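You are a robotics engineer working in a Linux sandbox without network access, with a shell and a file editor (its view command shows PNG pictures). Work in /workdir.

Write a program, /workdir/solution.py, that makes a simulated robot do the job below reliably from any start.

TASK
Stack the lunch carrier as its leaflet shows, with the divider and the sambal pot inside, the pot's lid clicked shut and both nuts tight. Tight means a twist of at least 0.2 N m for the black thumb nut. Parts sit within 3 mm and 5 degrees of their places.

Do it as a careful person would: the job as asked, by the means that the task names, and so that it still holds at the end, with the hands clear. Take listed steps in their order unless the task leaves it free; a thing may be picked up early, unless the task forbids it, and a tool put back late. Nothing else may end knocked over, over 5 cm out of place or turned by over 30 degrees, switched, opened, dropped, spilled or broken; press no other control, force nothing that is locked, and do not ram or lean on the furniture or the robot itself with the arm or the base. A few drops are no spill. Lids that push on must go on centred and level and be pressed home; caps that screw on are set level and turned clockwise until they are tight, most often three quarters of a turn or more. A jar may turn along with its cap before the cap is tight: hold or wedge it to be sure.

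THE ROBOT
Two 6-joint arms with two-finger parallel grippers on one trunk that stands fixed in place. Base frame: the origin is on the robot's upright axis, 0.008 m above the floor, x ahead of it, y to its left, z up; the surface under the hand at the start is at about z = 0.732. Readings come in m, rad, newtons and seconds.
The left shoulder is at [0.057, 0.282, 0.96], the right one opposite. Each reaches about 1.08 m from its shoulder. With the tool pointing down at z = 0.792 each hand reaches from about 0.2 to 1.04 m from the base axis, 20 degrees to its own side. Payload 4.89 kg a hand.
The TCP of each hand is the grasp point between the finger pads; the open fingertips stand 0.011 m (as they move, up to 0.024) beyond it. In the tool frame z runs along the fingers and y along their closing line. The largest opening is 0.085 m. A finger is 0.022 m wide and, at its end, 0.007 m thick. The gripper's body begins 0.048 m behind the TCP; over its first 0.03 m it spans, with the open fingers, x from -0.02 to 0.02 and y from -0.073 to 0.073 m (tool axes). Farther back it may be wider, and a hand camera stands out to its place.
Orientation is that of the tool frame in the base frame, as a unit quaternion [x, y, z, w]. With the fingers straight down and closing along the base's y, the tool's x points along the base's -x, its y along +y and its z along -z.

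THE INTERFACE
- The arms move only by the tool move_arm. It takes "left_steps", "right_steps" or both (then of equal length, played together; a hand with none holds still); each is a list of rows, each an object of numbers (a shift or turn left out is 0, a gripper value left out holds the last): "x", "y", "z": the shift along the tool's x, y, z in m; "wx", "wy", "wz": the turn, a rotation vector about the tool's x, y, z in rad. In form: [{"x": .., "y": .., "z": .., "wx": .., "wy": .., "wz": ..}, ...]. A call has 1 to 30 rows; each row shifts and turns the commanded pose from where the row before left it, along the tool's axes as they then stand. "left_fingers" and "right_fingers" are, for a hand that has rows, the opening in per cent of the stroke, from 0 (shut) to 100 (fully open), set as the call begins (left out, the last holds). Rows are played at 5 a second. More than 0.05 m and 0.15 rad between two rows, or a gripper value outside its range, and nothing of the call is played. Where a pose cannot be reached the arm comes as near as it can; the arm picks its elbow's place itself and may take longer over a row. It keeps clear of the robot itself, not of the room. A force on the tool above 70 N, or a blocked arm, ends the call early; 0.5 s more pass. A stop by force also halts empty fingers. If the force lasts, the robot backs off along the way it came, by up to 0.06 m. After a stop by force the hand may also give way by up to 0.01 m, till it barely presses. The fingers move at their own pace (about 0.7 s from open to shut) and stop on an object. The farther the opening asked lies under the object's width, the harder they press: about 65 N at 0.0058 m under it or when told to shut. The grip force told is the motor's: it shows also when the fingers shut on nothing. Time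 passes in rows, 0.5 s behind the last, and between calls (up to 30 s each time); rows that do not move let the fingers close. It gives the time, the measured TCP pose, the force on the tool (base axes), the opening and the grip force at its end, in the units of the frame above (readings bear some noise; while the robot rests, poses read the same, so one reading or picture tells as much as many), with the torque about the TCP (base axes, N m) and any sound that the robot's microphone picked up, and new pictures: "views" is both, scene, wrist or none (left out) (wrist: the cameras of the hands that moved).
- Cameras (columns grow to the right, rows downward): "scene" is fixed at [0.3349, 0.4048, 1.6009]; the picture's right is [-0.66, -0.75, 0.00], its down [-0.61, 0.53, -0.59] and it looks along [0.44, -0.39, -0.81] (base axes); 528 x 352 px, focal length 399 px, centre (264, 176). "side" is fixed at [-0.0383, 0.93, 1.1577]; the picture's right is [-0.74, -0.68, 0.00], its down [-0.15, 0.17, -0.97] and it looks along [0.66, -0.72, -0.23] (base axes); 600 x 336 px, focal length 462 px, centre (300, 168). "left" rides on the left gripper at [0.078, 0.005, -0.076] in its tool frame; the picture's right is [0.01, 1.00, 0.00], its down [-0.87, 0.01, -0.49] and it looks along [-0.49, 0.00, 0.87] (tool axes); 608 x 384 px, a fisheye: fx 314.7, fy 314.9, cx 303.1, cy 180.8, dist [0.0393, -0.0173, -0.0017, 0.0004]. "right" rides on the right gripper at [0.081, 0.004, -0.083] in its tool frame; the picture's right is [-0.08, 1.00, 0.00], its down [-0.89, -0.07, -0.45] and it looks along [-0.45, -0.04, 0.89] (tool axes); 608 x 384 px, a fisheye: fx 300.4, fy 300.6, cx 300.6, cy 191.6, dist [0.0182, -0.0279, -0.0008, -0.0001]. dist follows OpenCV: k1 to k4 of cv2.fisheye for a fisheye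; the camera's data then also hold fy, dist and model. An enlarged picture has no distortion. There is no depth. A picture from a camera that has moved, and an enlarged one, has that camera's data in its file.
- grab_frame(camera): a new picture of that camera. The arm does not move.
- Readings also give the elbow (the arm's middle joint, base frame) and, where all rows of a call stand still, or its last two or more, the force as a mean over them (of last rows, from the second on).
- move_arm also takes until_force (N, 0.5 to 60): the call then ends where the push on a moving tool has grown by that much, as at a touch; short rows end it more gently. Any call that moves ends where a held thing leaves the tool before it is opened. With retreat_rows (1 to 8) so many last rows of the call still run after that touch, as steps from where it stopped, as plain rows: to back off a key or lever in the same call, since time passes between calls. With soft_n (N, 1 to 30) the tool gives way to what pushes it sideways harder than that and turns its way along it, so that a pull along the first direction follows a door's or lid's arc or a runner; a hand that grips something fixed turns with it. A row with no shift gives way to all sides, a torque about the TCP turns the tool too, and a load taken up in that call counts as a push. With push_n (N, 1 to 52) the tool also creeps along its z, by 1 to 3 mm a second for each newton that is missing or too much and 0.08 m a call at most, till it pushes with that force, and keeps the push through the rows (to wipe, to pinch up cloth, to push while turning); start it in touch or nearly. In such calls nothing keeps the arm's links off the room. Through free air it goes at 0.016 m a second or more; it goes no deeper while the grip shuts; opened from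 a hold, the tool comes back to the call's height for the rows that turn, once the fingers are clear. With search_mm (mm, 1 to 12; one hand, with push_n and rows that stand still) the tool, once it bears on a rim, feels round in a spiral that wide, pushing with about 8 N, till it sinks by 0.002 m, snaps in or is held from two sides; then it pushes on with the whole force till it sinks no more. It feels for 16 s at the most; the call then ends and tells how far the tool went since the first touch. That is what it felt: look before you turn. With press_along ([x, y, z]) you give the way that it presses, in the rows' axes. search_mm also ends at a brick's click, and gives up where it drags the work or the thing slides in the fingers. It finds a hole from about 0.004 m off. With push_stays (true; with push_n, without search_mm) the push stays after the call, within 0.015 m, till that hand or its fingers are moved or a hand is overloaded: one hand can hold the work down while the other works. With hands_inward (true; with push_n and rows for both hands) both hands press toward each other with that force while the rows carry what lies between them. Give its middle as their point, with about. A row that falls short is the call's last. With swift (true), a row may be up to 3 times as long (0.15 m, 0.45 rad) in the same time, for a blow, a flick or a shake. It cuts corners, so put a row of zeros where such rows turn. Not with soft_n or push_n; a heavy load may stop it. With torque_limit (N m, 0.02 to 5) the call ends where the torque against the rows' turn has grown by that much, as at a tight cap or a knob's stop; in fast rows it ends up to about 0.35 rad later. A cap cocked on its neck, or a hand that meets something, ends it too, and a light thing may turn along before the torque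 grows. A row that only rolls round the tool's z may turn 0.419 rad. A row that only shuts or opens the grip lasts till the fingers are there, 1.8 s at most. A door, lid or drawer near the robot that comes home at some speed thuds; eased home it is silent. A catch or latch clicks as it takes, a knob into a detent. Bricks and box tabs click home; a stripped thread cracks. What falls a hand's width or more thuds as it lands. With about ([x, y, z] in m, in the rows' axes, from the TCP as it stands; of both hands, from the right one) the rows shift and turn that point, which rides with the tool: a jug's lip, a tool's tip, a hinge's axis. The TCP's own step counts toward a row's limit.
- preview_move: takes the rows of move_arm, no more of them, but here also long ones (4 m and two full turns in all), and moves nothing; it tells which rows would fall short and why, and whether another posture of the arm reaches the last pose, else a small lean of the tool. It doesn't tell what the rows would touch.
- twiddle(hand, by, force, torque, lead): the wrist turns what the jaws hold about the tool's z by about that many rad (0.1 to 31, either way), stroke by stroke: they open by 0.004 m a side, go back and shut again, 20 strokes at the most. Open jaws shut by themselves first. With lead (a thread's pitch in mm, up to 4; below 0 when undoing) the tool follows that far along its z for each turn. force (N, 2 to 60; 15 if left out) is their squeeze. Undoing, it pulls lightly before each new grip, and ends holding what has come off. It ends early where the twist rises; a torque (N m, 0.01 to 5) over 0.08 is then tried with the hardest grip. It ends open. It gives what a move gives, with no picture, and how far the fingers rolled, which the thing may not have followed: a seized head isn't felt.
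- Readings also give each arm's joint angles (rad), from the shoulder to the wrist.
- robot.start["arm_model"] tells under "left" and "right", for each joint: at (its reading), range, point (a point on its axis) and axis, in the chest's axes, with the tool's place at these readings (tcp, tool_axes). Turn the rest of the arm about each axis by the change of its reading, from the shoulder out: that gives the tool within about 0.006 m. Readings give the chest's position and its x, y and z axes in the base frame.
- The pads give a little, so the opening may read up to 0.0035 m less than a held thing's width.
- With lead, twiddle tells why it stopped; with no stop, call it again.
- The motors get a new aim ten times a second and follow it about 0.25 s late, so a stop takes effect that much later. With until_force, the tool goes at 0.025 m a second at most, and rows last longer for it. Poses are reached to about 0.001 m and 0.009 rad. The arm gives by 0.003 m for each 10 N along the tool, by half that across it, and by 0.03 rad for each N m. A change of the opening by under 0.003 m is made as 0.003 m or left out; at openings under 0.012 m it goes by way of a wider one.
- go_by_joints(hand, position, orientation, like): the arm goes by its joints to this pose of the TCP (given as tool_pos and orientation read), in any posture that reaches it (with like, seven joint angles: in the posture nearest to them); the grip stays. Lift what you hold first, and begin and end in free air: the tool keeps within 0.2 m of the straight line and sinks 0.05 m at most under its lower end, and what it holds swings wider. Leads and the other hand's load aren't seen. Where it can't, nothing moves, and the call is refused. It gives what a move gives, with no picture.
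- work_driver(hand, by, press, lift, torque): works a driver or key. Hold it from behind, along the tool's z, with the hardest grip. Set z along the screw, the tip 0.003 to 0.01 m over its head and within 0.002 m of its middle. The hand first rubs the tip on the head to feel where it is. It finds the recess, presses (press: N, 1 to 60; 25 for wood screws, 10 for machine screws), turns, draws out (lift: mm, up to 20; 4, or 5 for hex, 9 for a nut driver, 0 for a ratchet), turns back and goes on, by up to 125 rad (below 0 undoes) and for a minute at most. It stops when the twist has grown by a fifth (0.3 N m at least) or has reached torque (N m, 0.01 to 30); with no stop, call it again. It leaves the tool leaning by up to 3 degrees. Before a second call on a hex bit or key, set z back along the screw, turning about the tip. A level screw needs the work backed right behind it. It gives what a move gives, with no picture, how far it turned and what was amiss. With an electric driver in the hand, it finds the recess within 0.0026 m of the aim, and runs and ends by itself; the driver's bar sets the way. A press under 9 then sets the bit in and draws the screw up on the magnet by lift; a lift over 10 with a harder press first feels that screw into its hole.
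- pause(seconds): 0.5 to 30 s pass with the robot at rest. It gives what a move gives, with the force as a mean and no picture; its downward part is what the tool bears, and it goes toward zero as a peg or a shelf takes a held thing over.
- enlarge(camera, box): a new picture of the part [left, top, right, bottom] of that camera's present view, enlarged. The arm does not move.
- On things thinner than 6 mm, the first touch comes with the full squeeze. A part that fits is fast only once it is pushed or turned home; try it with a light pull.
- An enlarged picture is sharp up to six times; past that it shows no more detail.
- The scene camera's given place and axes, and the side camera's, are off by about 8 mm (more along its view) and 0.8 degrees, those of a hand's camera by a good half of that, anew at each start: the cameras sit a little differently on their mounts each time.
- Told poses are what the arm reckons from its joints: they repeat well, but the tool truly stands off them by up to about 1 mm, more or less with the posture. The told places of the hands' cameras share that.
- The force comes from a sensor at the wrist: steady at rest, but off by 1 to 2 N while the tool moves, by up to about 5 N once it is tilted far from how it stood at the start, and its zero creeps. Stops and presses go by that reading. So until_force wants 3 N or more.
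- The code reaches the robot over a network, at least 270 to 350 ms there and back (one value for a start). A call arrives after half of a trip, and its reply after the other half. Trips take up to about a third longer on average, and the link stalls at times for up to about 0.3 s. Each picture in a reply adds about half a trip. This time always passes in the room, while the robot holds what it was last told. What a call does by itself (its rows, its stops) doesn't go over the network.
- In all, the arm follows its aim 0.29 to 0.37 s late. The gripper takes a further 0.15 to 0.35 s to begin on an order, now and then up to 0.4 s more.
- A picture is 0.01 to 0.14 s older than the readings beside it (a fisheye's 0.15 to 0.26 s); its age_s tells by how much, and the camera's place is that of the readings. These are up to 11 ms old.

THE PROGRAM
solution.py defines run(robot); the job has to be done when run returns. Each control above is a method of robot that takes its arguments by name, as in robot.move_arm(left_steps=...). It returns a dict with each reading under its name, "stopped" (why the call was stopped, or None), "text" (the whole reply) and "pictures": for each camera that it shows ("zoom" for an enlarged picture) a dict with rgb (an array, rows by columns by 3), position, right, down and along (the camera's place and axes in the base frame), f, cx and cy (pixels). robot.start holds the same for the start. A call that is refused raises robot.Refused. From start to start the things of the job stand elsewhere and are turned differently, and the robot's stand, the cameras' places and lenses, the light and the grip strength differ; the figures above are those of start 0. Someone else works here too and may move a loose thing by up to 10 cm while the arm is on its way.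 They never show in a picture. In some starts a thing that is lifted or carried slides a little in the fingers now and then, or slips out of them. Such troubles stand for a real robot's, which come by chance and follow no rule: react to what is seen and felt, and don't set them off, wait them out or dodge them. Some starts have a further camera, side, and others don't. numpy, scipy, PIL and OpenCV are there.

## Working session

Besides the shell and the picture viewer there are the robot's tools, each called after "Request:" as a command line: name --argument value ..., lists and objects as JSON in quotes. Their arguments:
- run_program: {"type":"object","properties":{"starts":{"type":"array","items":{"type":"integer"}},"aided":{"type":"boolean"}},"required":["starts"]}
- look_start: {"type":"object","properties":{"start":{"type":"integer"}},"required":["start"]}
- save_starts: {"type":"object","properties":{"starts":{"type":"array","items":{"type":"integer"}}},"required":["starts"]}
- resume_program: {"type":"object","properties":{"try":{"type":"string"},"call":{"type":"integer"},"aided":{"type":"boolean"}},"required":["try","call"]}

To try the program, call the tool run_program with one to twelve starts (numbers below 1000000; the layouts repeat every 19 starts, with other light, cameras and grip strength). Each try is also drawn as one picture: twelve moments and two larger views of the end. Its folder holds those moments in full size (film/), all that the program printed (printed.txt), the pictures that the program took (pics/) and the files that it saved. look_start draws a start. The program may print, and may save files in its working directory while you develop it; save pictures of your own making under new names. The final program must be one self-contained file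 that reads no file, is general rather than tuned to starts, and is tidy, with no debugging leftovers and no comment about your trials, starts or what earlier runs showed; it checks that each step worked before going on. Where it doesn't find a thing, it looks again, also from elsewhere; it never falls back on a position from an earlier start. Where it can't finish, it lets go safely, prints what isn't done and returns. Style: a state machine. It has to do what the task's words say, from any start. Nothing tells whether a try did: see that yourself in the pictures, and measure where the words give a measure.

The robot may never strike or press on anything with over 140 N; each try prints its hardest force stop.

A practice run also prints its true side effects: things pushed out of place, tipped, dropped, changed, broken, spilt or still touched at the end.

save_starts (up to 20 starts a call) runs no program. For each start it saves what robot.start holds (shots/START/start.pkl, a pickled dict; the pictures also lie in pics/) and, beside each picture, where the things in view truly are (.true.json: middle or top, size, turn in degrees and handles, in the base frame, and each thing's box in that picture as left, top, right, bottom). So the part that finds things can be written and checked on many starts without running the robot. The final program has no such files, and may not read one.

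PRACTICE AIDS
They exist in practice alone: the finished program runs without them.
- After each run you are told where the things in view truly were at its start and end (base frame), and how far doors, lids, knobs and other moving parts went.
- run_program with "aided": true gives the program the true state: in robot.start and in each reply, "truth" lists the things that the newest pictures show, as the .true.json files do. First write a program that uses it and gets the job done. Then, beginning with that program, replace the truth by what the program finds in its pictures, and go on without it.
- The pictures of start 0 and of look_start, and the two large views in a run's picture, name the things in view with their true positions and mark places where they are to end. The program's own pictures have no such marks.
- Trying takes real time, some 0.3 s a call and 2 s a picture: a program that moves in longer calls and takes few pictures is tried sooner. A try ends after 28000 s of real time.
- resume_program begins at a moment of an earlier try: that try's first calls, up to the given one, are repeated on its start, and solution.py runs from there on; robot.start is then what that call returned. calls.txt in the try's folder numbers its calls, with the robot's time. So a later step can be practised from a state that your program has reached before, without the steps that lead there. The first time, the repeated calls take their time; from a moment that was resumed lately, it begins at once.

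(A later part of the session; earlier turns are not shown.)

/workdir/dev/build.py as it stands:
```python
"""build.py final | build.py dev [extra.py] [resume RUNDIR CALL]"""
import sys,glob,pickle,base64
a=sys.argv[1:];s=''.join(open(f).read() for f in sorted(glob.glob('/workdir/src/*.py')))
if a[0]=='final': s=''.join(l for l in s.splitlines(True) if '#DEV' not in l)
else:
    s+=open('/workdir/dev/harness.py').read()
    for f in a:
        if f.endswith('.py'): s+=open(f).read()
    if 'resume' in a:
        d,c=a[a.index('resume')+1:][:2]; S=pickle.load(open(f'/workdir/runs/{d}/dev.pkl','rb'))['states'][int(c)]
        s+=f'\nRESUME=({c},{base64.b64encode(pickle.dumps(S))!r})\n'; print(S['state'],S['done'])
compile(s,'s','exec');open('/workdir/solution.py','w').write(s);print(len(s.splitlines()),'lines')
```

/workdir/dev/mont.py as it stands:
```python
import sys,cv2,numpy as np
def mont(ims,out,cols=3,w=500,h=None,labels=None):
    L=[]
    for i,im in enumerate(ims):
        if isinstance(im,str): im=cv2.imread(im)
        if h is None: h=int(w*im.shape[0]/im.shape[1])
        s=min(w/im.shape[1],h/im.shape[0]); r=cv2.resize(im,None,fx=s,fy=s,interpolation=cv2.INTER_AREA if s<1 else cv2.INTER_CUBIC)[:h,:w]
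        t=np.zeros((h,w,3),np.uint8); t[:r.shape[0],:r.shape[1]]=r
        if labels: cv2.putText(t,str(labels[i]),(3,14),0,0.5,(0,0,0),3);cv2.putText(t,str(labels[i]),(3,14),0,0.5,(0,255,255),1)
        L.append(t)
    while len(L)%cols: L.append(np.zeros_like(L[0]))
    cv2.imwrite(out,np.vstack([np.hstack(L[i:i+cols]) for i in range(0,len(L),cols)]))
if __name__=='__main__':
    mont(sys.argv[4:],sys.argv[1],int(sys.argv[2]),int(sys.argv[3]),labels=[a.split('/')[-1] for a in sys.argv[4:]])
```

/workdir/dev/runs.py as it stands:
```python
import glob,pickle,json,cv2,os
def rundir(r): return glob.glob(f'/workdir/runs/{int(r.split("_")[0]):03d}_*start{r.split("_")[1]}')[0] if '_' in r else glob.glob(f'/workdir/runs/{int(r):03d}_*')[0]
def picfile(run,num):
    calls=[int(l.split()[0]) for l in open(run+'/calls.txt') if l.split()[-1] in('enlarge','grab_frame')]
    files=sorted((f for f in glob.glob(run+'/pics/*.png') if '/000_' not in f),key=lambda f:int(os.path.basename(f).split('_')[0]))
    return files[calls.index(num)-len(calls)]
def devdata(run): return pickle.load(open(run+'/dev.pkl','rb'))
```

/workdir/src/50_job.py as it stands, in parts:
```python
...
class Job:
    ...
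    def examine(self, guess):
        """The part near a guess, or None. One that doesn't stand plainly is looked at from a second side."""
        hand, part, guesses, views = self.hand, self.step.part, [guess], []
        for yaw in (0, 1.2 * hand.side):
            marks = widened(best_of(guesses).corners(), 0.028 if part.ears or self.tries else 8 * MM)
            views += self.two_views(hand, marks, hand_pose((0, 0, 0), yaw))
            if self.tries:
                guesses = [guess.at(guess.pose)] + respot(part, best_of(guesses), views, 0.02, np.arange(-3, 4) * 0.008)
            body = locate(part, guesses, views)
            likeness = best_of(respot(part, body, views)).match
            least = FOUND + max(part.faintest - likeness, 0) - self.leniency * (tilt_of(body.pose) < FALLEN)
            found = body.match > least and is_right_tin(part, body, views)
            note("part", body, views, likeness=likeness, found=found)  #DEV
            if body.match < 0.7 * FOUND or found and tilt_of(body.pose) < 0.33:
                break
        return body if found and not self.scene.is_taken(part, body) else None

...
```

Request:
run_program --starts '[152,20,21,22,23,157,25,26,27,28,29,30]' --aided true

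```text
start 152: the program ran to its end; ended at 435 s after 177 calls; force stops 0; side effects: none; picture: runs/028_start152/film.png
truly, at the start (base frame, m): green tin middle [0.782, 0.053, 0.82], turned -163.0 degrees; blue divider middle [0.999, -0.291, 0.762], turned 117.0 degrees; yellow tin middle [0.63, 0.248, 0.77], turned -141.0 degrees; sambal pot middle [0.684, -0.034, 0.747], turned -163.0 degrees; red tin middle [0.842, 0.27, 0.77], turned -117.0 degrees; green lid middle [0.959, -0.171, 0.754], turned -59.0 degrees; carrying handle middle [0.862, -0.191, 0.768], turned 123.0 degrees; orange lid middle [0.812, -0.226, 0.747], turned 141.0 degrees; black thumb nut middle [0.86, -0.267, 0.749], turned -28.0 degrees; black thumb nut middle [0.73, -0.378, 0.739], turned 11.0 degrees; tin board middle [0.777, 0.281, 0.737], turned -93.0 degrees
truly, at the end (base frame, m): green tin middle [0.782, 0.053, 0.82], turned -163.0 degrees; blue divider middle [0.89, -0.255, 0.746], turned -179.0 degrees; yellow tin middle [0.63, 0.248, 0.77], turned -141.0 degrees; sambal pot middle [0.684, -0.034, 0.747], turned -163.0 degrees; red tin middle [0.842, 0.27, 0.77], turned -117.0 degrees; green lid middle [0.959, -0.171, 0.754], turned -59.0 degrees; carrying handle middle [0.829, -0.188, 0.768], turned 120.0 degrees; orange lid middle [0.812, -0.226, 0.747], turned 141.0 degrees; black thumb nut middle [0.822, -0.268, 0.749], turned -21.0 degrees; black thumb nut middle [0.73, -0.378, 0.739], turned 11.0 degrees; checked tea towel middle [0.736, 0.608, 0.754], its own corners [[0.698, 0.675, 0.733], [0.813, 0.685, 0.733], [0.746, 0.548, 0.733], [0.605, 0.562, 0.733]], 21% lying open
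inspect: FORCED divider
pick: there is no room to take the divider
drag: the fingers can't get at the divider
pick: there is no room to take the divider
drag: the fingers can't get at the divider
pick: there is no room to take the divider
drag: the fingers can't get at the divider
pick: there is no room to take the divider
lift: the divider has to be righted
not done: fit the divider, fit the yellow tin, fit the sambal pot, fit the orange lid, fit the red tin, fit the green lid, fit the handle, fit the thumb nut, fit the thumb nut, start the thumb nut, tighten the thumb nut, tighten the thumb nut

start 20: the program ran to its end; ended at 1484 s after 632 calls; force stops 0; side effects: none; picture: runs/028_start20/film.png
truly, at the start (base frame, m): green tin middle [0.626, 0.101, 0.836], turned -99.0 degrees; blue divider middle [0.77, -0.272, 0.778], turned 100.0 degrees; yellow tin middle [0.498, 0.371, 0.785], turned -137.0 degrees; sambal pot middle [0.479, -0.011, 0.762], turned -71.0 degrees; red tin middle [0.679, 0.423, 0.785], turned -80.0 degrees; green lid middle [0.743, -0.104, 0.769], turned -50.0 degrees; carrying handle middle [0.613, -0.126, 0.784], turned -75.0 degrees; orange lid middle [0.638, -0.283, 0.763], turned 79.0 degrees; black thumb nut middle [0.463, -0.266, 0.754], turned 102.0 degrees; black thumb nut middle [0.462, -0.21, 0.754], turned 103.0 degrees; lid board middle [0.669, -0.167, 0.759], turned -75.0 degrees; tin board middle [0.603, 0.386, 0.752], turned -79.0 degrees; checked tea towel middle [0.604, 0.671, 0.77], its own corners [[0.576, 0.742, 0.748], [0.691, 0.737, 0.748], [0.606, 0.61, 0.748], [0.468, 0.644, 0.748]], 21% lying open
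truly, at the end (base frame, m): green tin middle [0.631, 0.1, 0.836], turned -102.0 degrees; blue divider middle [0.632, 0.1, 0.772], turned 79.0 degrees; yellow tin middle [0.631, 0.101, 0.824], turned 79.0 degrees; sambal pot middle [0.631, 0.101, 0.818], turned -43.0 degrees; red tin middle [0.631, 0.1, 0.874], turned 79.0 degrees; green lid middle [0.631, 0.1, 0.909], turned -101.0 degrees; carrying handle middle [0.631, 0.1, 0.932], turned 78.0 degrees; orange lid middle [0.631, 0.101, 0.833], turned -80.0 degrees; black thumb nut middle [0.646, 0.171, 0.923], turned 71.0 degrees; black thumb nut middle [0.617, 0.029, 0.923], turned 151.0 degrees; tin board middle [0.603, 0.387, 0.752], turned -80.0 degrees; lid board middle [0.673, -0.165, 0.759], turned -75.0 degrees; lunch carrier leaflet middle [0.898, 0.138, 0.88], turned -86.0 degrees; checked tea towel middle [0.604, 0.671, 0.77], its own corners [[0.576, 0.742, 0.748], [0.691, 0.737, 0.748], [0.606, 0.61, 0.748], [0.468, 0.644, 0.748]], 21% lying open
carry: FORCED yellow tin
carry: FORCED orange lid
lift: the orange lid has to be righted
find_part: the orange lid isn't where it was seen
lift: the orange lid has to be righted
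find_part: the orange lid isn't where it was seen
lift: the orange lid has to be righted
lift: the orange lid has to be righted
carry: FORCED handle
carry: FORCED thumb nut
pick: the fingers met something on the way to the thumb nut
pick: the fingers met something on the way to the thumb nut
pick: the fingers missed the thumb nut
pick: the fingers met something on the way to the thumb nut
pick: the fingers met something on the way to the thumb nut

start 21: the program ran to its end; ended at 1295 s after 537 calls; force stops 0; side effects: none; picture: runs/028_start21/film.png
truly, at the start (base frame, m): green tin middle [0.771, 0.032, 0.843], turned -107.0 degrees; blue divider middle [0.846, -0.4, 0.78], turned 90.0 degrees; yellow tin middle [0.679, 0.278, 0.786], turned 109.0 degrees; sambal pot middle [0.658, 0.013, 0.763], turned -82.0 degrees; red tin middle [0.839, 0.276, 0.786], turned -29.0 degrees; green lid middle [0.845, -0.233, 0.771], turned 75.0 degrees; carrying handle middle [0.741, -0.328, 0.786], turned 96.0 degrees; orange lid middle [0.646, -0.243, 0.763], turned -174.0 degrees; black thumb nut middle [0.583, -0.349, 0.755], turned 27.0 degrees; black thumb nut middle [0.631, -0.361, 0.765], turned 129.0 degrees; lid board middle [0.761, -0.297, 0.759], turned -89.0 degrees; tin board middle [0.767, 0.259, 0.751], turned -84.0 degrees
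truly, at the end (base frame, m): green tin middle [0.771, 0.032, 0.843], turned -107.0 degrees; blue divider middle [0.77, 0.032, 0.773], turned 73.0 degrees; yellow tin middle [0.771, 0.032, 0.829], turned 74.0 degrees; sambal pot middle [0.771, 0.032, 0.823], turned -89.0 degrees; red tin middle [0.771, 0.032, 0.883], turned 74.0 degrees; green lid middle [0.771, 0.031, 0.921], turned 73.0 degrees; carrying handle middle [0.771, 0.032, 0.946], turned -107.0 degrees; orange lid middle [0.771, 0.032, 0.838], turned 102.0 degrees; black thumb nut middle [0.748, -0.043, 0.934], turned 70.0 degrees; black thumb nut middle [0.793, 0.106, 0.934], turned -39.0 degrees; lunch carrier leaflet middle [1.043, -0.037, 0.879], turned -95.0 degrees; lid board middle [0.761, -0.297, 0.759], turned -89.0 degrees; tin board middle [0.767, 0.259, 0.751], turned -84.0 degrees
carry: FORCED orange lid
pick: the fingers met something on the way to the orange lid
pick: the fingers met something on the way to the orange lid
carry: FORCED handle
find_part: the handle isn't where it was seen
lift: the handle has to be righted
pick: the fingers missed the thumb nut
find_part: the thumb nut isn't where it was seen
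carry: FORCED thumb nut
lift: the thumb nut has to be righted
lift: the thumb nut has to be righted

start 22: the program ran to its end; ended at 1114 s after 504 calls; force stops 0; side effects: none; picture: runs/028_start22/film.png
truly, at the start (base frame, m): green tin middle [0.695, 0.03, 0.827], turned -61.0 degrees; blue divider middle [0.771, -0.344, 0.766], turned 98.0 degrees; yellow tin middle [0.671, 0.296, 0.773], turned -136.0 degrees; sambal pot middle [0.503, -0.09, 0.75], turned -52.0 degrees; red tin middle [0.507, 0.231, 0.773], turned 83.0 degrees; green lid middle [0.761, -0.237, 0.758], turned -127.0 degrees; carrying handle middle [0.632, -0.205, 0.773], turned 87.0 degrees; orange lid middle [0.563, -0.207, 0.751], turned 69.0 degrees; black thumb nut middle [0.518, -0.327, 0.742], turned -86.0 degrees; black thumb nut middle [0.587, -0.263, 0.752], turned 94.0 degrees; lid board middle [0.687, -0.242, 0.747], turned -82.0 degrees; tin board middle [0.583, 0.273, 0.739], turned -70.0 degrees; lunch carrier leaflet middle [0.917, 0.054, 0.867], turned -85.0 degrees; checked tea towel middle [0.619, 0.585, 0.757], its own corners [[0.59, 0.656, 0.736], [0.706, 0.651, 0.736], [0.621, 0.524, 0.736], [0.483, 0.557, 0.736]], 21% lying open
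truly, at the end (base frame, m): green tin middle [0.695, 0.03, 0.827], turned -60.0 degrees; blue divider middle [0.695, 0.03, 0.76], turned 120.0 degrees; yellow tin middle [0.695, 0.031, 0.814], turned 120.0 degrees; sambal pot middle [0.695, 0.031, 0.808], turned 4.0 degrees; red tin middle [0.695, 0.03, 0.866], turned -61.0 degrees; green lid middle [0.695, 0.03, 0.902], turned -60.0 degrees; carrying handle middle [0.695, 0.03, 0.926], turned -61.0 degrees; orange lid middle [0.695, 0.031, 0.823], turned 65.0 degrees; black thumb nut middle [0.658, 0.096, 0.915], turned -117.0 degrees; black thumb nut middle [0.732, -0.035, 0.915], turned 67.0 degrees; lunch carrier leaflet middle [0.917, 0.054, 0.867], turned -85.0 degrees; checked tea towel middle [0.619, 0.585, 0.757], its own corners [[0.59, 0.656, 0.736], [0.706, 0.651, 0.736], [0.621, 0.524, 0.736], [0.483, 0.557, 0.736]], 21% lying open; lid board middle [0.687, -0.242, 0.747], turned -82.0 degrees; tin board middle [0.583, 0.273, 0.739], turned -70.0 degrees
carry: FORCED yellow tin
carry: FORCED sambal pot
carry: FORCED orange lid
lift: the orange lid has to be righted
lift: the orange lid has to be righted
carry: FORCED green lid
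carry: FORCED thumb nut

start 23: the program ran to its end; ended at 1087 s after 474 calls; force stops 0; side effects: none; picture: runs/028_start23/film.png
truly, at the start (base frame, m): green tin middle [0.775, 0.032, 0.829], turned 13.0 degrees; blue divider middle [0.889, -0.357, 0.767], turned 99.0 degrees; yellow tin middle [0.56, 0.288, 0.774], turned -7.0 degrees; sambal pot middle [0.566, -0.065, 0.75], turned -66.0 degrees; red tin middle [0.752, 0.255, 0.774], turned 174.0 degrees; green lid middle [0.833, -0.18, 0.758], turned 54.0 degrees; carrying handle middle [0.738, -0.23, 0.773], turned 118.0 degrees; orange lid middle [0.671, -0.255, 0.751], turned -24.0 degrees; black thumb nut middle [0.576, -0.29, 0.742], turned -55.0 degrees; black thumb nut middle [0.669, -0.39, 0.752], turned -112.0 degrees; lid board middle [0.774, -0.257, 0.747], turned -73.0 degrees; tin board middle [0.684, 0.26, 0.739], turned -82.0 degrees
truly, at the end (base frame, m): green tin middle [0.775, 0.033, 0.829], turned 13.0 degrees; blue divider middle [0.775, 0.032, 0.76], turned 13.0 degrees; yellow tin middle [0.774, 0.034, 0.815], turned 13.0 degrees; sambal pot middle [0.774, 0.035, 0.81], turned -77.0 degrees; red tin middle [0.774, 0.033, 0.869], turned -167.0 degrees; green lid middle [0.897, -0.268, 0.758], turned -27.0 degrees; carrying handle middle [0.738, -0.23, 0.773], turned 118.0 degrees; orange lid middle [0.774, 0.035, 0.825], turned 47.0 degrees; black thumb nut middle [0.576, -0.29, 0.742], turned -55.0 degrees; black thumb nut middle [0.669, -0.39, 0.752], turned -112.0 degrees; checked tea towel middle [0.642, 0.572, 0.757], its own corners [[0.607, 0.641, 0.735], [0.723, 0.647, 0.735], [0.65, 0.512, 0.735], [0.509, 0.533, 0.735]], 21%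 lying open; tin board middle [0.684, 0.26, 0.739], turned -82.0 degrees
carry: FORCED orange lid
lift: the orange lid has to be righted
lift: the orange lid has to be righted
carry: FORCED green lid
find_part: the green lid isn't where it was seen
find_part: the green lid isn't where it was seen
find_part: the green lid isn't where it was seen
find_part: the green lid isn't where it was seen
find_part: the green lid isn't where it was seen
find_part: the green lid isn't where it was seen
find_part: the green lid isn't where it was seen
find_part: the green lid isn't where it was seen
not done: fit the green lid, fit the handle, fit the thumb nut, fit the thumb nut, start the thumb nut, tighten the thumb nut, tighten the thumb nut

start 157: the program ran to its end; ended at 1943 s after 752 calls; force stops 0; side effects: sambal pot on the floor; picture: runs/028_start157/film.png
truly, at the start (base frame, m): green tin middle [0.742, 0.056, 0.828], turned 87.0 degrees; blue divider middle [0.873, -0.358, 0.764], turned 98.0 degrees; yellow tin middle [0.606, 0.253, 0.772], turned 45.0 degrees; sambal pot middle [0.63, -0.107, 0.753], turned 95.0 degrees; red tin middle [0.824, 0.31, 0.772], turned -15.0 degrees; green lid middle [0.838, -0.164, 0.755], turned 145.0 degrees; carrying handle middle [0.716, -0.218, 0.771], turned 105.0 degrees; orange lid middle [0.671, -0.236, 0.747], turned 2.0 degrees; black thumb nut middle [0.6, -0.341, 0.738], turned -86.0 degrees; black thumb nut middle [0.735, -0.339, 0.749], turned -174.0 degrees; tin board middle [0.739, 0.282, 0.736], turned -84.0 degrees; lid board middle [0.778, -0.241, 0.743], turned -77.0 degrees; checked tea towel middle [0.732, 0.587, 0.753], its own corners [[0.704, 0.658, 0.731], [0.819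, 0.654, 0.731], [0.735, 0.526, 0.731], [0.597, 0.558, 0.731]], 21% lying open
truly, at the end (base frame, m): green tin middle [0.746, 0.056, 0.828], turned 87.0 degrees; blue divider middle [0.745, 0.056, 0.757], turned 87.0 degrees; yellow tin middle [0.746, 0.056, 0.814], turned -93.0 degrees; sambal pot middle [-0.944, 1.888, 0.013], turned -85.0 degrees; red tin middle [0.746, 0.056, 0.869], turned 87.0 degrees; green lid middle [0.746, 0.056, 0.907], turned 88.0 degrees; carrying handle middle [0.747, 0.055, 0.932], turned 88.0 degrees; orange lid middle [0.666, -0.282, 0.747], turned 6.0 degrees; black thumb nut middle [0.75, 0.135, 0.923], turned -8.0 degrees; black thumb nut middle [0.743, -0.023, 0.923], turned -50.0 degrees; lunch carrier leaflet middle [1.035, 0.058, 0.863], turned -85.0 degrees; lid board middle [0.778, -0.241, 0.743], turned -77.0 degrees; tin board middle [0.739, 0.282, 0.736], turned -84.0 degrees; checked tea towel middle [0.732, 0.587, 0.753], its own corners [[0.704, 0.658, 0.731], [0.819, 0.654, 0.731], [0.735, 0.526, 0.731], [0.597, 0.558, 0.731]], 21% lying open
inspect: FORCED divider
carry: FORCED yellow tin
carry: FORCED sambal pot
find_part: the sambal pot isn't where it was seen
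find_part: the sambal pot isn't where it was seen
find_part: the sambal pot isn't where it was seen
find_part: the sambal pot isn't where it was seen
find_part: the sambal pot isn't where it was seen
find_part: the sambal pot isn't where it was seen
find_part: the sambal pot isn't where it was seen
find_part: the sambal pot isn't where it was seen
SKIPPED sambal pot
carry: FORCED handle
lift: the handle has to be righted
set_down: the right arm was stopped in row 7 (right hand): the held thing left the tool; the commanded pose is now the measured one
find_part: the handle isn't where it was seen
lift: the handle has to be righted
lift: the handle has to be righted
carry: FORCED thumb nut

start 25: the program ran to its end; ended at 2189 s after 807 calls; force stops 0; side effects: none; picture: runs/028_start25/film.png
truly, at the start (base frame, m): green tin middle [0.784, -0.062, 0.843], turned 167.0 degrees; blue divider middle [0.712, -0.476, 0.782], turned 69.0 degrees; yellow tin middle [0.657, 0.189, 0.79], turned -71.0 degrees; sambal pot middle [0.606, -0.127, 0.765], turned 60.0 degrees; red tin middle [0.865, 0.164, 0.79], turned -87.0 degrees; green lid middle [0.75, -0.32, 0.773], turned 12.0 degrees; carrying handle middle [0.65, -0.279, 0.788], turned 61.0 degrees; orange lid middle [0.564, -0.267, 0.766], turned 67.0 degrees; black thumb nut middle [0.55, -0.315, 0.768], turned -165.0 degrees; black thumb nut middle [0.53, -0.419, 0.768], turned -153.0 degrees; lid board middle [0.682, -0.342, 0.762], turned -103.0 degrees; tin board middle [0.796, 0.164, 0.755], turned -101.0 degrees; lunch carrier leaflet middle [1.016, -0.126, 0.882], turned -102.0 degrees
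truly, at the end (base frame, m): green tin middle [0.786, -0.062, 0.843], turned 168.0 degrees; blue divider middle [0.786, -0.063, 0.776], turned 168.0 degrees; yellow tin middle [0.787, -0.062, 0.83], turned -12.0 degrees; sambal pot middle [0.787, -0.063, 0.824], turned 68.0 degrees; red tin middle [0.785, -0.062, 0.883], turned 168.0 degrees; green lid middle [0.786, -0.062, 0.92], turned 168.0 degrees; carrying handle middle [0.786, -0.062, 0.944], turned -13.0 degrees; orange lid middle [0.803, -0.151, 0.756], turned -7.0 degrees; black thumb nut middle [0.711, -0.046, 0.933], turned -176.0 degrees; black thumb nut middle [0.86, -0.079, 0.933], turned -168.0 degrees; lunch carrier leaflet middle [1.016, -0.126, 0.882], turned -102.0 degrees; tin board middle [0.796, 0.164, 0.755], turned -101.0 degrees; lid board middle [0.682, -0.342, 0.762], turned -103.0 degrees
inspect: FORCED divider
lift: the divider has to be righted
carry: FORCED orange lid
find_part: the orange lid isn't where it was seen
find_part: the orange lid isn't where it was seen
find_part: the orange lid isn't where it was seen
find_part: the orange lid isn't where it was seen
find_part: the orange lid isn't where it was seen
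find_part: the orange lid isn't where it was seen
find_part: the orange lid isn't where it was seen
find_part: the orange lid isn't where it was seen
SKIPPED orange lid
carry: FORCED handle
carry: FORCED thumb nut
pick: the thumb nut has been moved

start 26: the program ran to its end; ended at 1011 s after 449 calls; force stops 0; side effects: none; picture: runs/028_start26/film.png
truly, at the start (base frame, m): green tin middle [0.668, 0.025, 0.833], turned -98.0 degrees; blue divider middle [0.813, -0.324, 0.768], turned -79.0 degrees; yellow tin middle [0.735, 0.327, 0.775], turned 153.0 degrees; sambal pot middle [0.57, -0.048, 0.751], turned -127.0 degrees; red tin middle [0.548, 0.253, 0.775], turned -31.0 degrees; green lid middle [0.785, -0.18, 0.759], turned 93.0 degrees; carrying handle middle [0.557, -0.177, 0.772], turned 40.0 degrees; orange lid middle [0.709, -0.315, 0.752], turned 179.0 degrees; black thumb nut middle [0.592, -0.29, 0.753], turned -149.0 degrees; black thumb nut middle [0.512, -0.321, 0.743], turned -36.0 degrees; tin board middle [0.678, 0.276, 0.739], turned -71.0 degrees; lid board middle [0.716, -0.222, 0.747], turned -78.0 degrees; checked tea towel middle [0.703, 0.586, 0.757], its own corners [[0.679, 0.659, 0.736], [0.794, 0.647, 0.736], [0.702, 0.525, 0.736], [0.566, 0.566, 0.736]], 21% lying open; lunch carrier leaflet middle [0.97, 0.039, 0.867], turned -89.0 degrees
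truly, at the end (base frame, m): green tin middle [0.667, 0.026, 0.833], turned -98.0 degrees; blue divider middle [0.669, 0.026, 0.762], turned -98.0 degrees; yellow tin middle [0.667, 0.027, 0.819], turned -97.0 degrees; sambal pot middle [0.667, 0.027, 0.813], turned -8.0 degrees; red tin middle [0.668, 0.027, 0.876], turned 83.0 degrees; green lid middle [0.785, 0.116, 0.749], turned 119.0 degrees; carrying handle middle [0.557, -0.177, 0.772], turned 40.0 degrees; orange lid middle [0.667, 0.027, 0.829], turned -158.0 degrees; black thumb nut middle [0.592, -0.29, 0.753], turned -149.0 degrees; black thumb nut middle [0.512, -0.321, 0.743], turned -36.0 degrees; checked tea towel middle [0.703, 0.586, 0.757], its own corners [[0.679, 0.659, 0.736], [0.794, 0.647, 0.736], [0.702, 0.525, 0.736], [0.566, 0.566, 0.736]], 21% lying open; tin board middle [0.678, 0.276, 0.739], turned -71.0 degrees; lid board middle [0.716, -0.222, 0.747], turned -78.0 degrees
carry: FORCED sambal pot
pick: there is no room to take the sambal pot
lift: the sambal pot has to be righted
carry: FORCED green lid
find_part: the green lid isn't where it was seen
find_part: the green lid isn't where it was seen
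find_part: the green lid isn't where it was seen
find_part: the green lid isn't where it was seen
find_part: the green lid isn't where it was seen
find_part: the green lid isn't where it was seen
find_part: the green lid isn't where it was seen
find_part: the green lid isn't where it was seen
not done: fit the green lid, fit the handle, fit the thumb nut, fit the thumb nut, start the thumb nut, tighten the thumb nut, tighten the thumb nut

start 27: the program ran to its end; ended at 2840 s after 912 calls; force stops 0; side effects: none; picture: runs/028_start27/film.png
truly, at the start (base frame, m): green tin middle [0.727, 0.029, 0.832], turned 25.0 degrees; blue divider middle [0.813, -0.262, 0.775], turned 95.0 degrees; yellow tin middle [0.706, 0.33, 0.783], turned 172.0 degrees; sambal pot middle [0.578, 0.06, 0.759], turned 151.0 degrees; red tin middle [0.509, 0.284, 0.783], turned 134.0 degrees; green lid middle [0.805, -0.166, 0.766], turned 13.0 degrees; carrying handle middle [0.669, -0.167, 0.781], turned 102.0 degrees; orange lid middle [0.621, -0.237, 0.76], turned 49.0 degrees; black thumb nut middle [0.68, -0.273, 0.761], turned -13.0 degrees; black thumb nut middle [0.599, -0.29, 0.752], turned -6.0 degrees; lid board middle [0.739, -0.199, 0.756], turned -74.0 degrees; tin board middle [0.628, 0.297, 0.75], turned -82.0 degrees
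truly, at the end (base frame, m): green tin middle [0.727, 0.029, 0.832], turned 25.0 degrees; blue divider middle [0.726, 0.03, 0.769], turned 25.0 degrees; yellow tin middle [0.727, 0.028, 0.82], turned -155.0 degrees; sambal pot middle [0.727, 0.028, 0.814], turned 146.0 degrees; red tin middle [0.726, 0.03, 0.869], turned -155.0 degrees; green lid middle [0.727, 0.029, 0.903], turned 26.0 degrees; carrying handle middle [0.752, -0.05, 0.763], turned -164.0 degrees; orange lid middle [0.746, -0.06, 0.763], turned -9.0 degrees; black thumb nut middle [0.68, -0.273, 0.761], turned -13.0 degrees; black thumb nut middle [0.599, -0.29, 0.752], turned -6.0 degrees; checked tea towel middle [0.63, 0.603, 0.767], its own corners [[0.597, 0.672, 0.746], [0.713, 0.674, 0.746], [0.636, 0.542, 0.746], [0.496, 0.567, 0.746]], 21% lying open; tin board middle [0.628, 0.297, 0.75], turned -82.0 degrees; lid board middle [0.739, -0.199, 0.756], turned -74.0 degrees
carry: FORCED orange lid
find_part: the orange lid isn't where it was seen
find_part: the orange lid isn't where it was seen
find_part: the orange lid isn't where it was seen
find_part: the orange lid isn't where it was seen
find_part: the orange lid isn't where it was seen
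find_part: the orange lid isn't where it was seen
find_part: the orange lid isn't where it was seen
find_part: the orange lid isn't where it was seen
SKIPPED orange lid
carry: FORCED red tin
carry: FORCED handle
find_part: the handle isn't where it was seen
find_part: the handle isn't where it was seen
find_part: the handle isn't where it was seen
find_part: the handle isn't where it was seen
find_part: the handle isn't where it was seen
find_part: the handle isn't where it was seen
find_part: the handle isn't where it was seen
find_part: the handle isn't where it was seen
not done: fit the handle, fit the thumb nut, fit the thumb nut, start the thumb nut, tighten the thumb nut, tighten the thumb nut

start 28: the program ran to its end; ended at 1509 s after 628 calls; force stops 0; side effects: none; picture: runs/028_start28/film.png
truly, at the start (base frame, m): green tin middle [0.73, 0.043, 0.835], turned -173.0 degrees; blue divider middle [0.828, -0.292, 0.771], turned 92.0 degrees; yellow tin middle [0.763, 0.371, 0.778], turned 98.0 degrees; sambal pot middle [0.534, 0.145, 0.754], turned -87.0 degrees; red tin middle [0.555, 0.342, 0.778], turned -168.0 degrees; green lid middle [0.777, -0.161, 0.762], turned 1.0 degrees; carrying handle middle [0.656, -0.176, 0.778], turned -72.0 degrees; orange lid middle [0.579, -0.237, 0.754], turned 36.0 degrees; black thumb nut middle [0.556, -0.335, 0.745], turned 25.0 degrees; black thumb nut middle [0.523, -0.281, 0.745], turned 112.0 degrees; lid board middle [0.71, -0.22, 0.75], turned -72.0 degrees; tin board middle [0.681, 0.372, 0.742], turned -76.0 degrees
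truly, at the end (base frame, m): green tin middle [0.732, 0.043, 0.835], turned -173.0 degrees; blue divider middle [0.731, 0.042, 0.764], turned 7.0 degrees; yellow tin middle [0.731, 0.043, 0.821], turned -173.0 degrees; sambal pot middle [0.73, 0.043, 0.815], turned -109.0 degrees; red tin middle [0.732, 0.042, 0.876], turned -173.0 degrees; green lid middle [0.732, 0.043, 0.914], turned 7.0 degrees; carrying handle middle [0.731, 0.043, 0.94], turned 7.0 degrees; orange lid middle [0.73, 0.043, 0.831], turned 27.0 degrees; black thumb nut middle [0.653, 0.033, 0.929], turned 14.0 degrees; black thumb nut middle [0.81, 0.052, 0.929], turned 30.0 degrees; lunch carrier leaflet middle [0.967, 0.081, 0.87], turned -87.0 degrees; tin board middle [0.681, 0.372, 0.742], turned -76.0 degrees; checked tea towel middle [0.683, 0.619, 0.76], its own corners [[0.656, 0.691, 0.738], [0.771, 0.683, 0.738], [0.684, 0.558, 0.738], [0.546, 0.595, 0.738]], 21% lying open; lid board middle [0.71, -0.22, 0.75], turned -72.0 degrees
carry: FORCED orange lid
carry: FORCED red tin
carry: FORCED handle
lift: the handle has to be righted
carry: FORCED thumb nut
carry: FORCED thumb nut
find_part: the thumb nut isn't where it was seen
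find_part: the thumb nut isn't where it was seen
lift: the thumb nut has to be righted
lift: the thumb nut has to be righted

start 29: the program ran to its end; ended at 1047 s after 447 calls; force stops 0; side effects: none; picture: runs/028_start29/film.png
truly, at the start (base frame, m): green tin middle [0.748, -0.045, 0.826], turned 53.0 degrees; blue divider middle [0.917, -0.368, 0.77], turned 81.0 degrees; yellow tin middle [0.853, 0.222, 0.777], turned -147.0 degrees; sambal pot middle [0.652, -0.139, 0.755], turned 109.0 degrees; red tin middle [0.665, 0.284, 0.777], turned -151.0 degrees; green lid middle [0.92, -0.25, 0.762], turned 40.0 degrees; carrying handle middle [0.805, -0.264, 0.776], turned -114.0 degrees; orange lid middle [0.758, -0.257, 0.756], turned 118.0 degrees; black thumb nut middle [0.68, -0.318, 0.748], turned 74.0 degrees; black thumb nut middle [0.793, -0.359, 0.757], turned -91.0 degrees; tin board middle [0.762, 0.212, 0.746], turned -87.0 degrees; lid board middle [0.846, -0.292, 0.752], turned -85.0 degrees; checked tea towel middle [0.725, 0.528, 0.763], its own corners [[0.689, 0.596, 0.742], [0.804, 0.603, 0.742], [0.734, 0.467, 0.742], [0.592, 0.486, 0.742]], 21% lying open
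truly, at the end (base frame, m): green tin middle [0.748, -0.045, 0.826], turned 53.0 degrees; blue divider middle [0.747, -0.044, 0.764], turned 53.0 degrees; yellow tin middle [0.748, -0.045, 0.814], turned -128.0 degrees; sambal pot middle [0.748, -0.044, 0.809], turned 112.0 degrees; red tin middle [0.748, -0.045, 0.862], turned -127.0 degrees; green lid middle [0.749, -0.045, 0.895], turned 53.0 degrees; carrying handle middle [0.748, -0.045, 0.918], turned -127.0 degrees; orange lid middle [0.748, -0.044, 0.822], turned 129.0 degrees; black thumb nut middle [0.79, 0.011, 0.907], turned 121.0 degrees; black thumb nut middle [0.706, -0.1, 0.907], turned -55.0 degrees; lid board middle [0.845, -0.292, 0.752], turned -85.0 degrees; lunch carrier leaflet middle [1.084, 0.01, 0.873], turned -79.0 degrees; checked tea towel middle [0.725, 0.528, 0.763], its own corners [[0.689, 0.596, 0.742], [0.804, 0.603, 0.742], [0.734, 0.467, 0.742], [0.592, 0.486, 0.742]], 21% lying open; tin board middle [0.762, 0.212, 0.746], turned -87.0 degrees
carry: FORCED orange lid
carry: FORCED handle
lift: the handle has to be righted
lift: the handle has to be righted
set_down: the right arm was stopped in row 21 (right hand): the held thing left the tool; the commanded pose is now the measured one
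find_part: the handle isn't where it was seen
lift: the handle has to be righted

start 30: the program ran to its end; ended at 1294 s after 525 calls; force stops 0; side effects: none; picture: runs/028_start30/film.png
truly, at the start (base frame, m): green tin middle [0.83, -0.03, 0.842], turned -51.0 degrees; blue divider middle [0.974, -0.34, 0.779], turned 112.0 degrees; yellow tin middle [0.81, 0.316, 0.786], turned 159.0 degrees; sambal pot middle [0.679, -0.007, 0.763], turned 21.0 degrees; red tin middle [0.62, 0.189, 0.786], turned -153.0 degrees; green lid middle [0.946, -0.236, 0.77], turned -21.0 degrees; carrying handle middle [0.832, -0.255, 0.786], turned 112.0 degrees; orange lid middle [0.772, -0.272, 0.763], turned 20.0 degrees; black thumb nut middle [0.856, -0.375, 0.765], turned 52.0 degrees; black thumb nut middle [0.714, -0.347, 0.754], turned 157.0 degrees; tin board middle [0.741, 0.227, 0.751], turned -73.0 degrees; lid board middle [0.879, -0.273, 0.759], turned -75.0 degrees
truly, at the end (base frame, m): green tin middle [0.8, -0.029, 0.842], turned -51.0 degrees; blue divider middle [0.799, -0.03, 0.773], turned 129.0 degrees; yellow tin middle [0.799, -0.028, 0.829], turned 129.0 degrees; sambal pot middle [0.799, -0.028, 0.823], turned 11.0 degrees; red tin middle [0.8, -0.028, 0.883], turned 129.0 degrees; green lid middle [0.8, -0.029, 0.92], turned -51.0 degrees; carrying handle middle [0.8, -0.028, 0.945], turned 130.0 degrees; orange lid middle [0.799, -0.028, 0.838], turned -13.0 degrees; black thumb nut middle [0.849, -0.089, 0.935], turned 32.0 degrees; black thumb nut middle [0.75, 0.032, 0.935], turned 116.0 degrees; lunch carrier leaflet middle [1.06, 0.055, 0.879], turned -75.0 degrees; lid board middle [0.879, -0.273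, 0.759], turned -75.0 degrees; checked tea towel middle [0.672, 0.524, 0.769], its own corners [[0.632, 0.589, 0.747], [0.746, 0.605, 0.747], [0.686, 0.465, 0.747], [0.543, 0.473, 0.747]], 21% lying open
carry: FORCED yellow tin
carry: FORCED orange lid
carry: FORCED green lid
find_part: the handle isn't where it was seen
find_part: the handle isn't where it was seen
lift: the handle has to be righted
carry: FORCED handle
lift: the handle has to be righted
```

```bash
cd /workdir; . dev/env; python dev/build.py final
for s in 23 26 25 27; do echo "== $s"; grep -h "FELL" runs/028_start$s/log.txt | cut -c1-200; done
cat > /tmp/s1.py <<'E'
from lib import *
for s,name in ((23,'green lid'),(26,'green lid'),(25,'orange lid'),(27,'orange lid'),(27,'handle'),(152,'divider')):
    D=devdata(f'runs/028_start{s}')
    L=[(k,t) for k,T in sorted(D['truth'].items()) for t in T if name in t['name']]
    k,t=L[-1];print(s,name,k,t['centre'],t['tilt'],t['foot_top_z'])
E
python /tmp/s1.py; cat dev/lg dev/show.py
```

```text
2264 lines
== 23
[150 317s] FELL orange lid [ 0.7  -0.21  0.84] [([0.709, -0.167, 0.755], 180)]
[303 671s] FELL green lid [ 0.81 -0.07  0.94] [([0.897, -0.268, 0.758], 180)]
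== 26
[120 257s] FELL sambal pot [ 0.57 -0.05  0.89] [([0.557, -0.012, 0.757], 90)]
[286 617s] FELL green lid [ 0.75 -0.1   0.95] [([0.785, 0.116, 0.749], 179)]
== 25
[58 121s] FELL divider [ 0.65 -0.28  0.9 ] [([0.569, -0.157, 0.76], 85)]
[190 416s] FELL orange lid [ 0.77 -0.19  0.93] [([0.803, -0.151, 0.756], 180)]
[656 1877s] FELL handle [ 0.71 -0.24  0.88] [([0.725, -0.23, 0.788], 0)]
[742 2061s] FELL thumb nut [ 0.61 -0.27  0.86] [([0.639, -0.251, 0.768], 0), ([0.86, -0.078, 0.933], 0)]
== 27
[148 312s] FELL orange lid [ 0.71 -0.15  0.9 ] [([0.736, -0.051, 0.756], 161)]
[519 1461s] FELL red tin [0.56 0.27 0.84] [([0.571, 0.254, 0.783], 0)]
[601 1633s] FELL handle [ 0.74 -0.1   0.9 ] [([0.752, -0.05, 0.763], 108)]
23 green lid 474 [0.897, -0.268, 0.758] 180 [0.744, 0.771]
26 green lid 449 [0.785, 0.116, 0.749] 180 [0.735, 0.762]
25 orange lid 807 [0.803, -0.151, 0.756] 180 [0.75, 0.762]
27 orange lid 912 [0.746, -0.06, 0.763] 133 [0.738, 0.789]
27 handle 912 [0.752, -0.05, 0.763] 108 [0.744, 0.781]
152 divider 177 [0.89, -0.255, 0.746] 90 [0.742, 0.751]
#!/bin/bash
# lg RUN START 'from-regex' ['to-regex'] [grep]
f=$(ls -d /workdir/runs/$(printf %03d $1)_*start$2)/log.txt
sed -n "/$3/,/${4:-ZZZZ}/p" $f | grep -E "${5:-.}" | sed -E "s/move_arm //; s/_steps//; s/'(left|right)_fingers'/f/; s/the force on the tool[^\"']*//; s/ +/ /g; s/[',]//g; s/\[ /[/g; s/ \]/]/g" | cut -c1-${W:-170}
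"""show.py out size cols RUN:N[.v] ... overlays of notes"""
import sys,pickle,glob,cv2,numpy as np
sys.path.insert(0,'/workdir/dev');from mont import mont;from runs import *
size,cols=int(sys.argv[1]),int(sys.argv[2]);ims=[];L=[]
for a in sys.argv[3:]:
    if ':' in a: run,a=a.split(':'); run=rundir(run); N=pickle.load(open(run+'/dev.pkl','rb'))['notes']
    full=a.endswith('f');a=a.rstrip('f');n=N[int(a.split('.')[0])]
    for i,(num,pose,rec,px) in enumerate(n['views']):
        if '.' in a and str(i) not in a.split('.')[1]: continue
        im=cv2.imread(picfile(run,num));im=(255*(im/255)**.75).astype(np.uint8)
        lo,hi=(px.min(0)-15,px.max(0)+15) if len(px) and not full else (np.zeros(2),np.array([608,608.]))
        k=size/max(hi-lo);im=cv2.warpAffine(im,np.array([[k,0,-k*lo[0]],[0,k,-k*lo[1]]],float),(size,size),flags=cv2.INTER_CUBIC)
        for p in (px-lo)*k: cv2.circle(im,(int(p[0]*16),int(p[1]*16)),11,(0,255,0),-1,cv2.LINE_AA,4)
        ims.append(im);L.append(f"{a} {n['tag']} {n['match']:.2f}")
mont(ims,'/tmp/v/a.png',cols,size,labels=L)
```

```bash
cd /workdir; for a in "23 green.lid" "26 green.lid" "25 orange.lid" "27 orange.lid"; do set -- $a; echo "== $a"; awk "/FELL $2/{f=1} f" runs/028_start$1/log.txt | grep "part m\|stock $2" | sed 's/likeness/l/; s/found/f/; s/  */ /g' | cut -c1-170 | head -11; done
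```

```text
== 23 green.lid
[316 697s] stock green lid []
[330 729s] stock green lid []
[344 762s] stock green lid [([0.872, -0.332, 0.732], 0.35), ([0.676, -0.39, 0.732], 0.34)]
[349 777s] N81 part m 0.12 [ 859.08 -332.22 751.89] yaw 108.44 tilt 0.00 l=0.34 f=False
[353 787s] N82 part m 0.09 [ 671.41 -387.42 736.59] yaw 110.11 tilt 0.00 l=0.34 f=False
[366 815s] stock green lid [([0.866, -0.329, 0.742], 0.27), ([0.676, -0.391, 0.732], 0.26)]
[371 829s] N85 part m 0.12 [ 866.04 -330.84 744.56] yaw 110.85 tilt 0.00 l=0.33 f=False
[375 838s] N86 part m 0.09 [ 671.13 -387.45 736.93] yaw 111.88 tilt 0.00 l=0.34 f=False
[388 866s] stock green lid [([0.706, 0.036, 0.732], 0.2), ([0.676, -0.392, 0.732], 0.19), ([0.874, -0.334, 0.732], 0.19)]
[393 881s] N89 part m 0.21 [721.12 56.81 733.89] yaw 120.42 tilt 26.18 l=0.33 f=False
[397 894s] N90 part m 0.09 [ 671.22 -387.43 736.88] yaw 110.29 tilt 0.00 l=0.34 f=False
== 26 green.lid
[299 641s] stock green lid []
[313 672s] stock green lid []
[327 703s] stock green lid []
[341 734s] stock green lid [([0.598, -0.289, 0.736], 0.32)]
[346 749s] N78 part m 0.17 [ 598.54 -284.92 743.6 ] yaw 123.28 tilt 27.31 l=0.31 f=False
[359 777s] stock green lid [([0.59, 0.009, 0.737], 0.32), ([0.598, -0.287, 0.737], 0.24)]
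[364 792s] N81 part m 0.17 [600.14 21.18 709.55] yaw 41.79 tilt 0.00 l=0.40 f=False
[368 804s] N82 part m 0.11 [ 585.42 -286.9 741.42] yaw 129.84 tilt 0.00 l=0.29 f=False
[381 832s] stock green lid [([0.822, 0.181, 0.736], 0.34), ([0.602, -0.015, 0.736], 0.21), ([0.644, -0.039, 0.736], 0.19), ([0.598, -0.289, 0.736], 0.18)]
[386 847s] N85 part m 0.12 [802.29 192.5 723.23] yaw 8.36 tilt 0.00 l=0.30 f=False
[390 859s] N86 part m 0.17 [611.96 -5.35 718.22] yaw 36.64 tilt 0.00 l=0.34 f=False
== 25 orange.lid
[203 439s] stock orange lid [([0.802, -0.149, 0.749], 0.95), ([0.676, -0.287, 0.759], 0.5), ([0.778, -0.491, 0.749], 0.46), ([0.75, -0.235, 0.749], 0.44), ([0.806, -0.383
[208 453s] N46 part m 0.54 [ 802.53 -150.02 763.47] yaw -0.43 tilt 180.00 l=0.76 f=False
[212 466s] N47 part m 0.45 [ 802.72 -149.83 763.36] yaw -118.75 tilt 180.00 l=0.66 f=False
[216 485s] N48 part m 0.58 [ 802.39 -149.9 763.3 ] yaw -119.47 tilt 180.00 l=0.92 f=True
[220 499s] N49 part m 0.29 [ 807.12 -153.44 747.59] yaw 11.13 tilt 40.45 l=0.69 f=False
[224 519s] N50 part m 0.52 [787.34 -61.76 815.15] yaw 5.86 tilt 30.76 l=0.95 f=False
[228 532s] N51 part m 0.47 [786.62 -61.14 815.85] yaw 1.63 tilt 22.46 l=0.95 f=False
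[232 551s] N52 part m 0.51 [786.55 -60.87 813.16] yaw 0.11 tilt 17.00 l=0.95 f=False
[236 564s] N53 part m 0.43 [785.2 -60.21 816.92] yaw -0.63 tilt 10.81 l=0.95 f=False
[240 583s] N54 part m 0.48 [786.59 -60.05 815.19] yaw -2.72 tilt 22.30 l=0.95 f=False
[244 597s] N55 part m 0.48 [786.46 -61.46 815.51] yaw 1.91 tilt 22.21 l=0.95 f=False
== 27 orange.lid
[161 335s] stock orange lid [([0.736, -0.055, 0.754], 0.89), ([1.056, -0.095, 0.744], 0.49), ([0.536, 0.255, 0.754], 0.43), ([0.744, 0.125, 0.744], 0.4), ([0.478, 0.245, 
[166 349s] N39 part m 0.36 [737.18 -49.42 748.94] yaw -0.70 tilt 19.66 l=0.83 f=False
[170 362s] N40 part m 0.59 [734.97 -49.98 763.73] yaw 0.36 tilt 161.01 l=0.88 f=True
[174 375s] N41 part m 0.49 [734.99 -49.83 763.61] yaw 0.55 tilt 161.01 l=0.71 f=False
[178 395s] N42 part m 0.49 [727.02 26.08 807.17] yaw 3.44 tilt 21.95 l=0.95 f=False
[182 407s] N43 part m 0.45 [727.45 26.87 805.26] yaw 0.10 tilt 16.35 l=0.95 f=False
[186 424s] N44 part m 0.21 [495.21 208.25 776.65] yaw -66.79 tilt 79.78 l=0.34 f=False
[190 438s] N45 part m 0.55 [726.58 25.81 807.74] yaw 2.65 tilt 24.90 l=0.95 f=True
[194 451s] N46 part m 0.48 [727.96 25.33 805.58] yaw 1.63 tilt 26.18 l=0.95 f=False
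[198 472s] N47 part m 0.19 [1026.77 -70.82 786.41] yaw 39.27 tilt 76.93 l=0.20 f=False
[211 501s] stock orange lid [([0.87, -0.207, 0.745], 0.45), ([0.728, -0.057, 0.755], 0.41), ([0.736, 0.105, 0.745], 0.37), ([0.682, -0.097, 0.745], 0.37), ([0.604, -0.335
```

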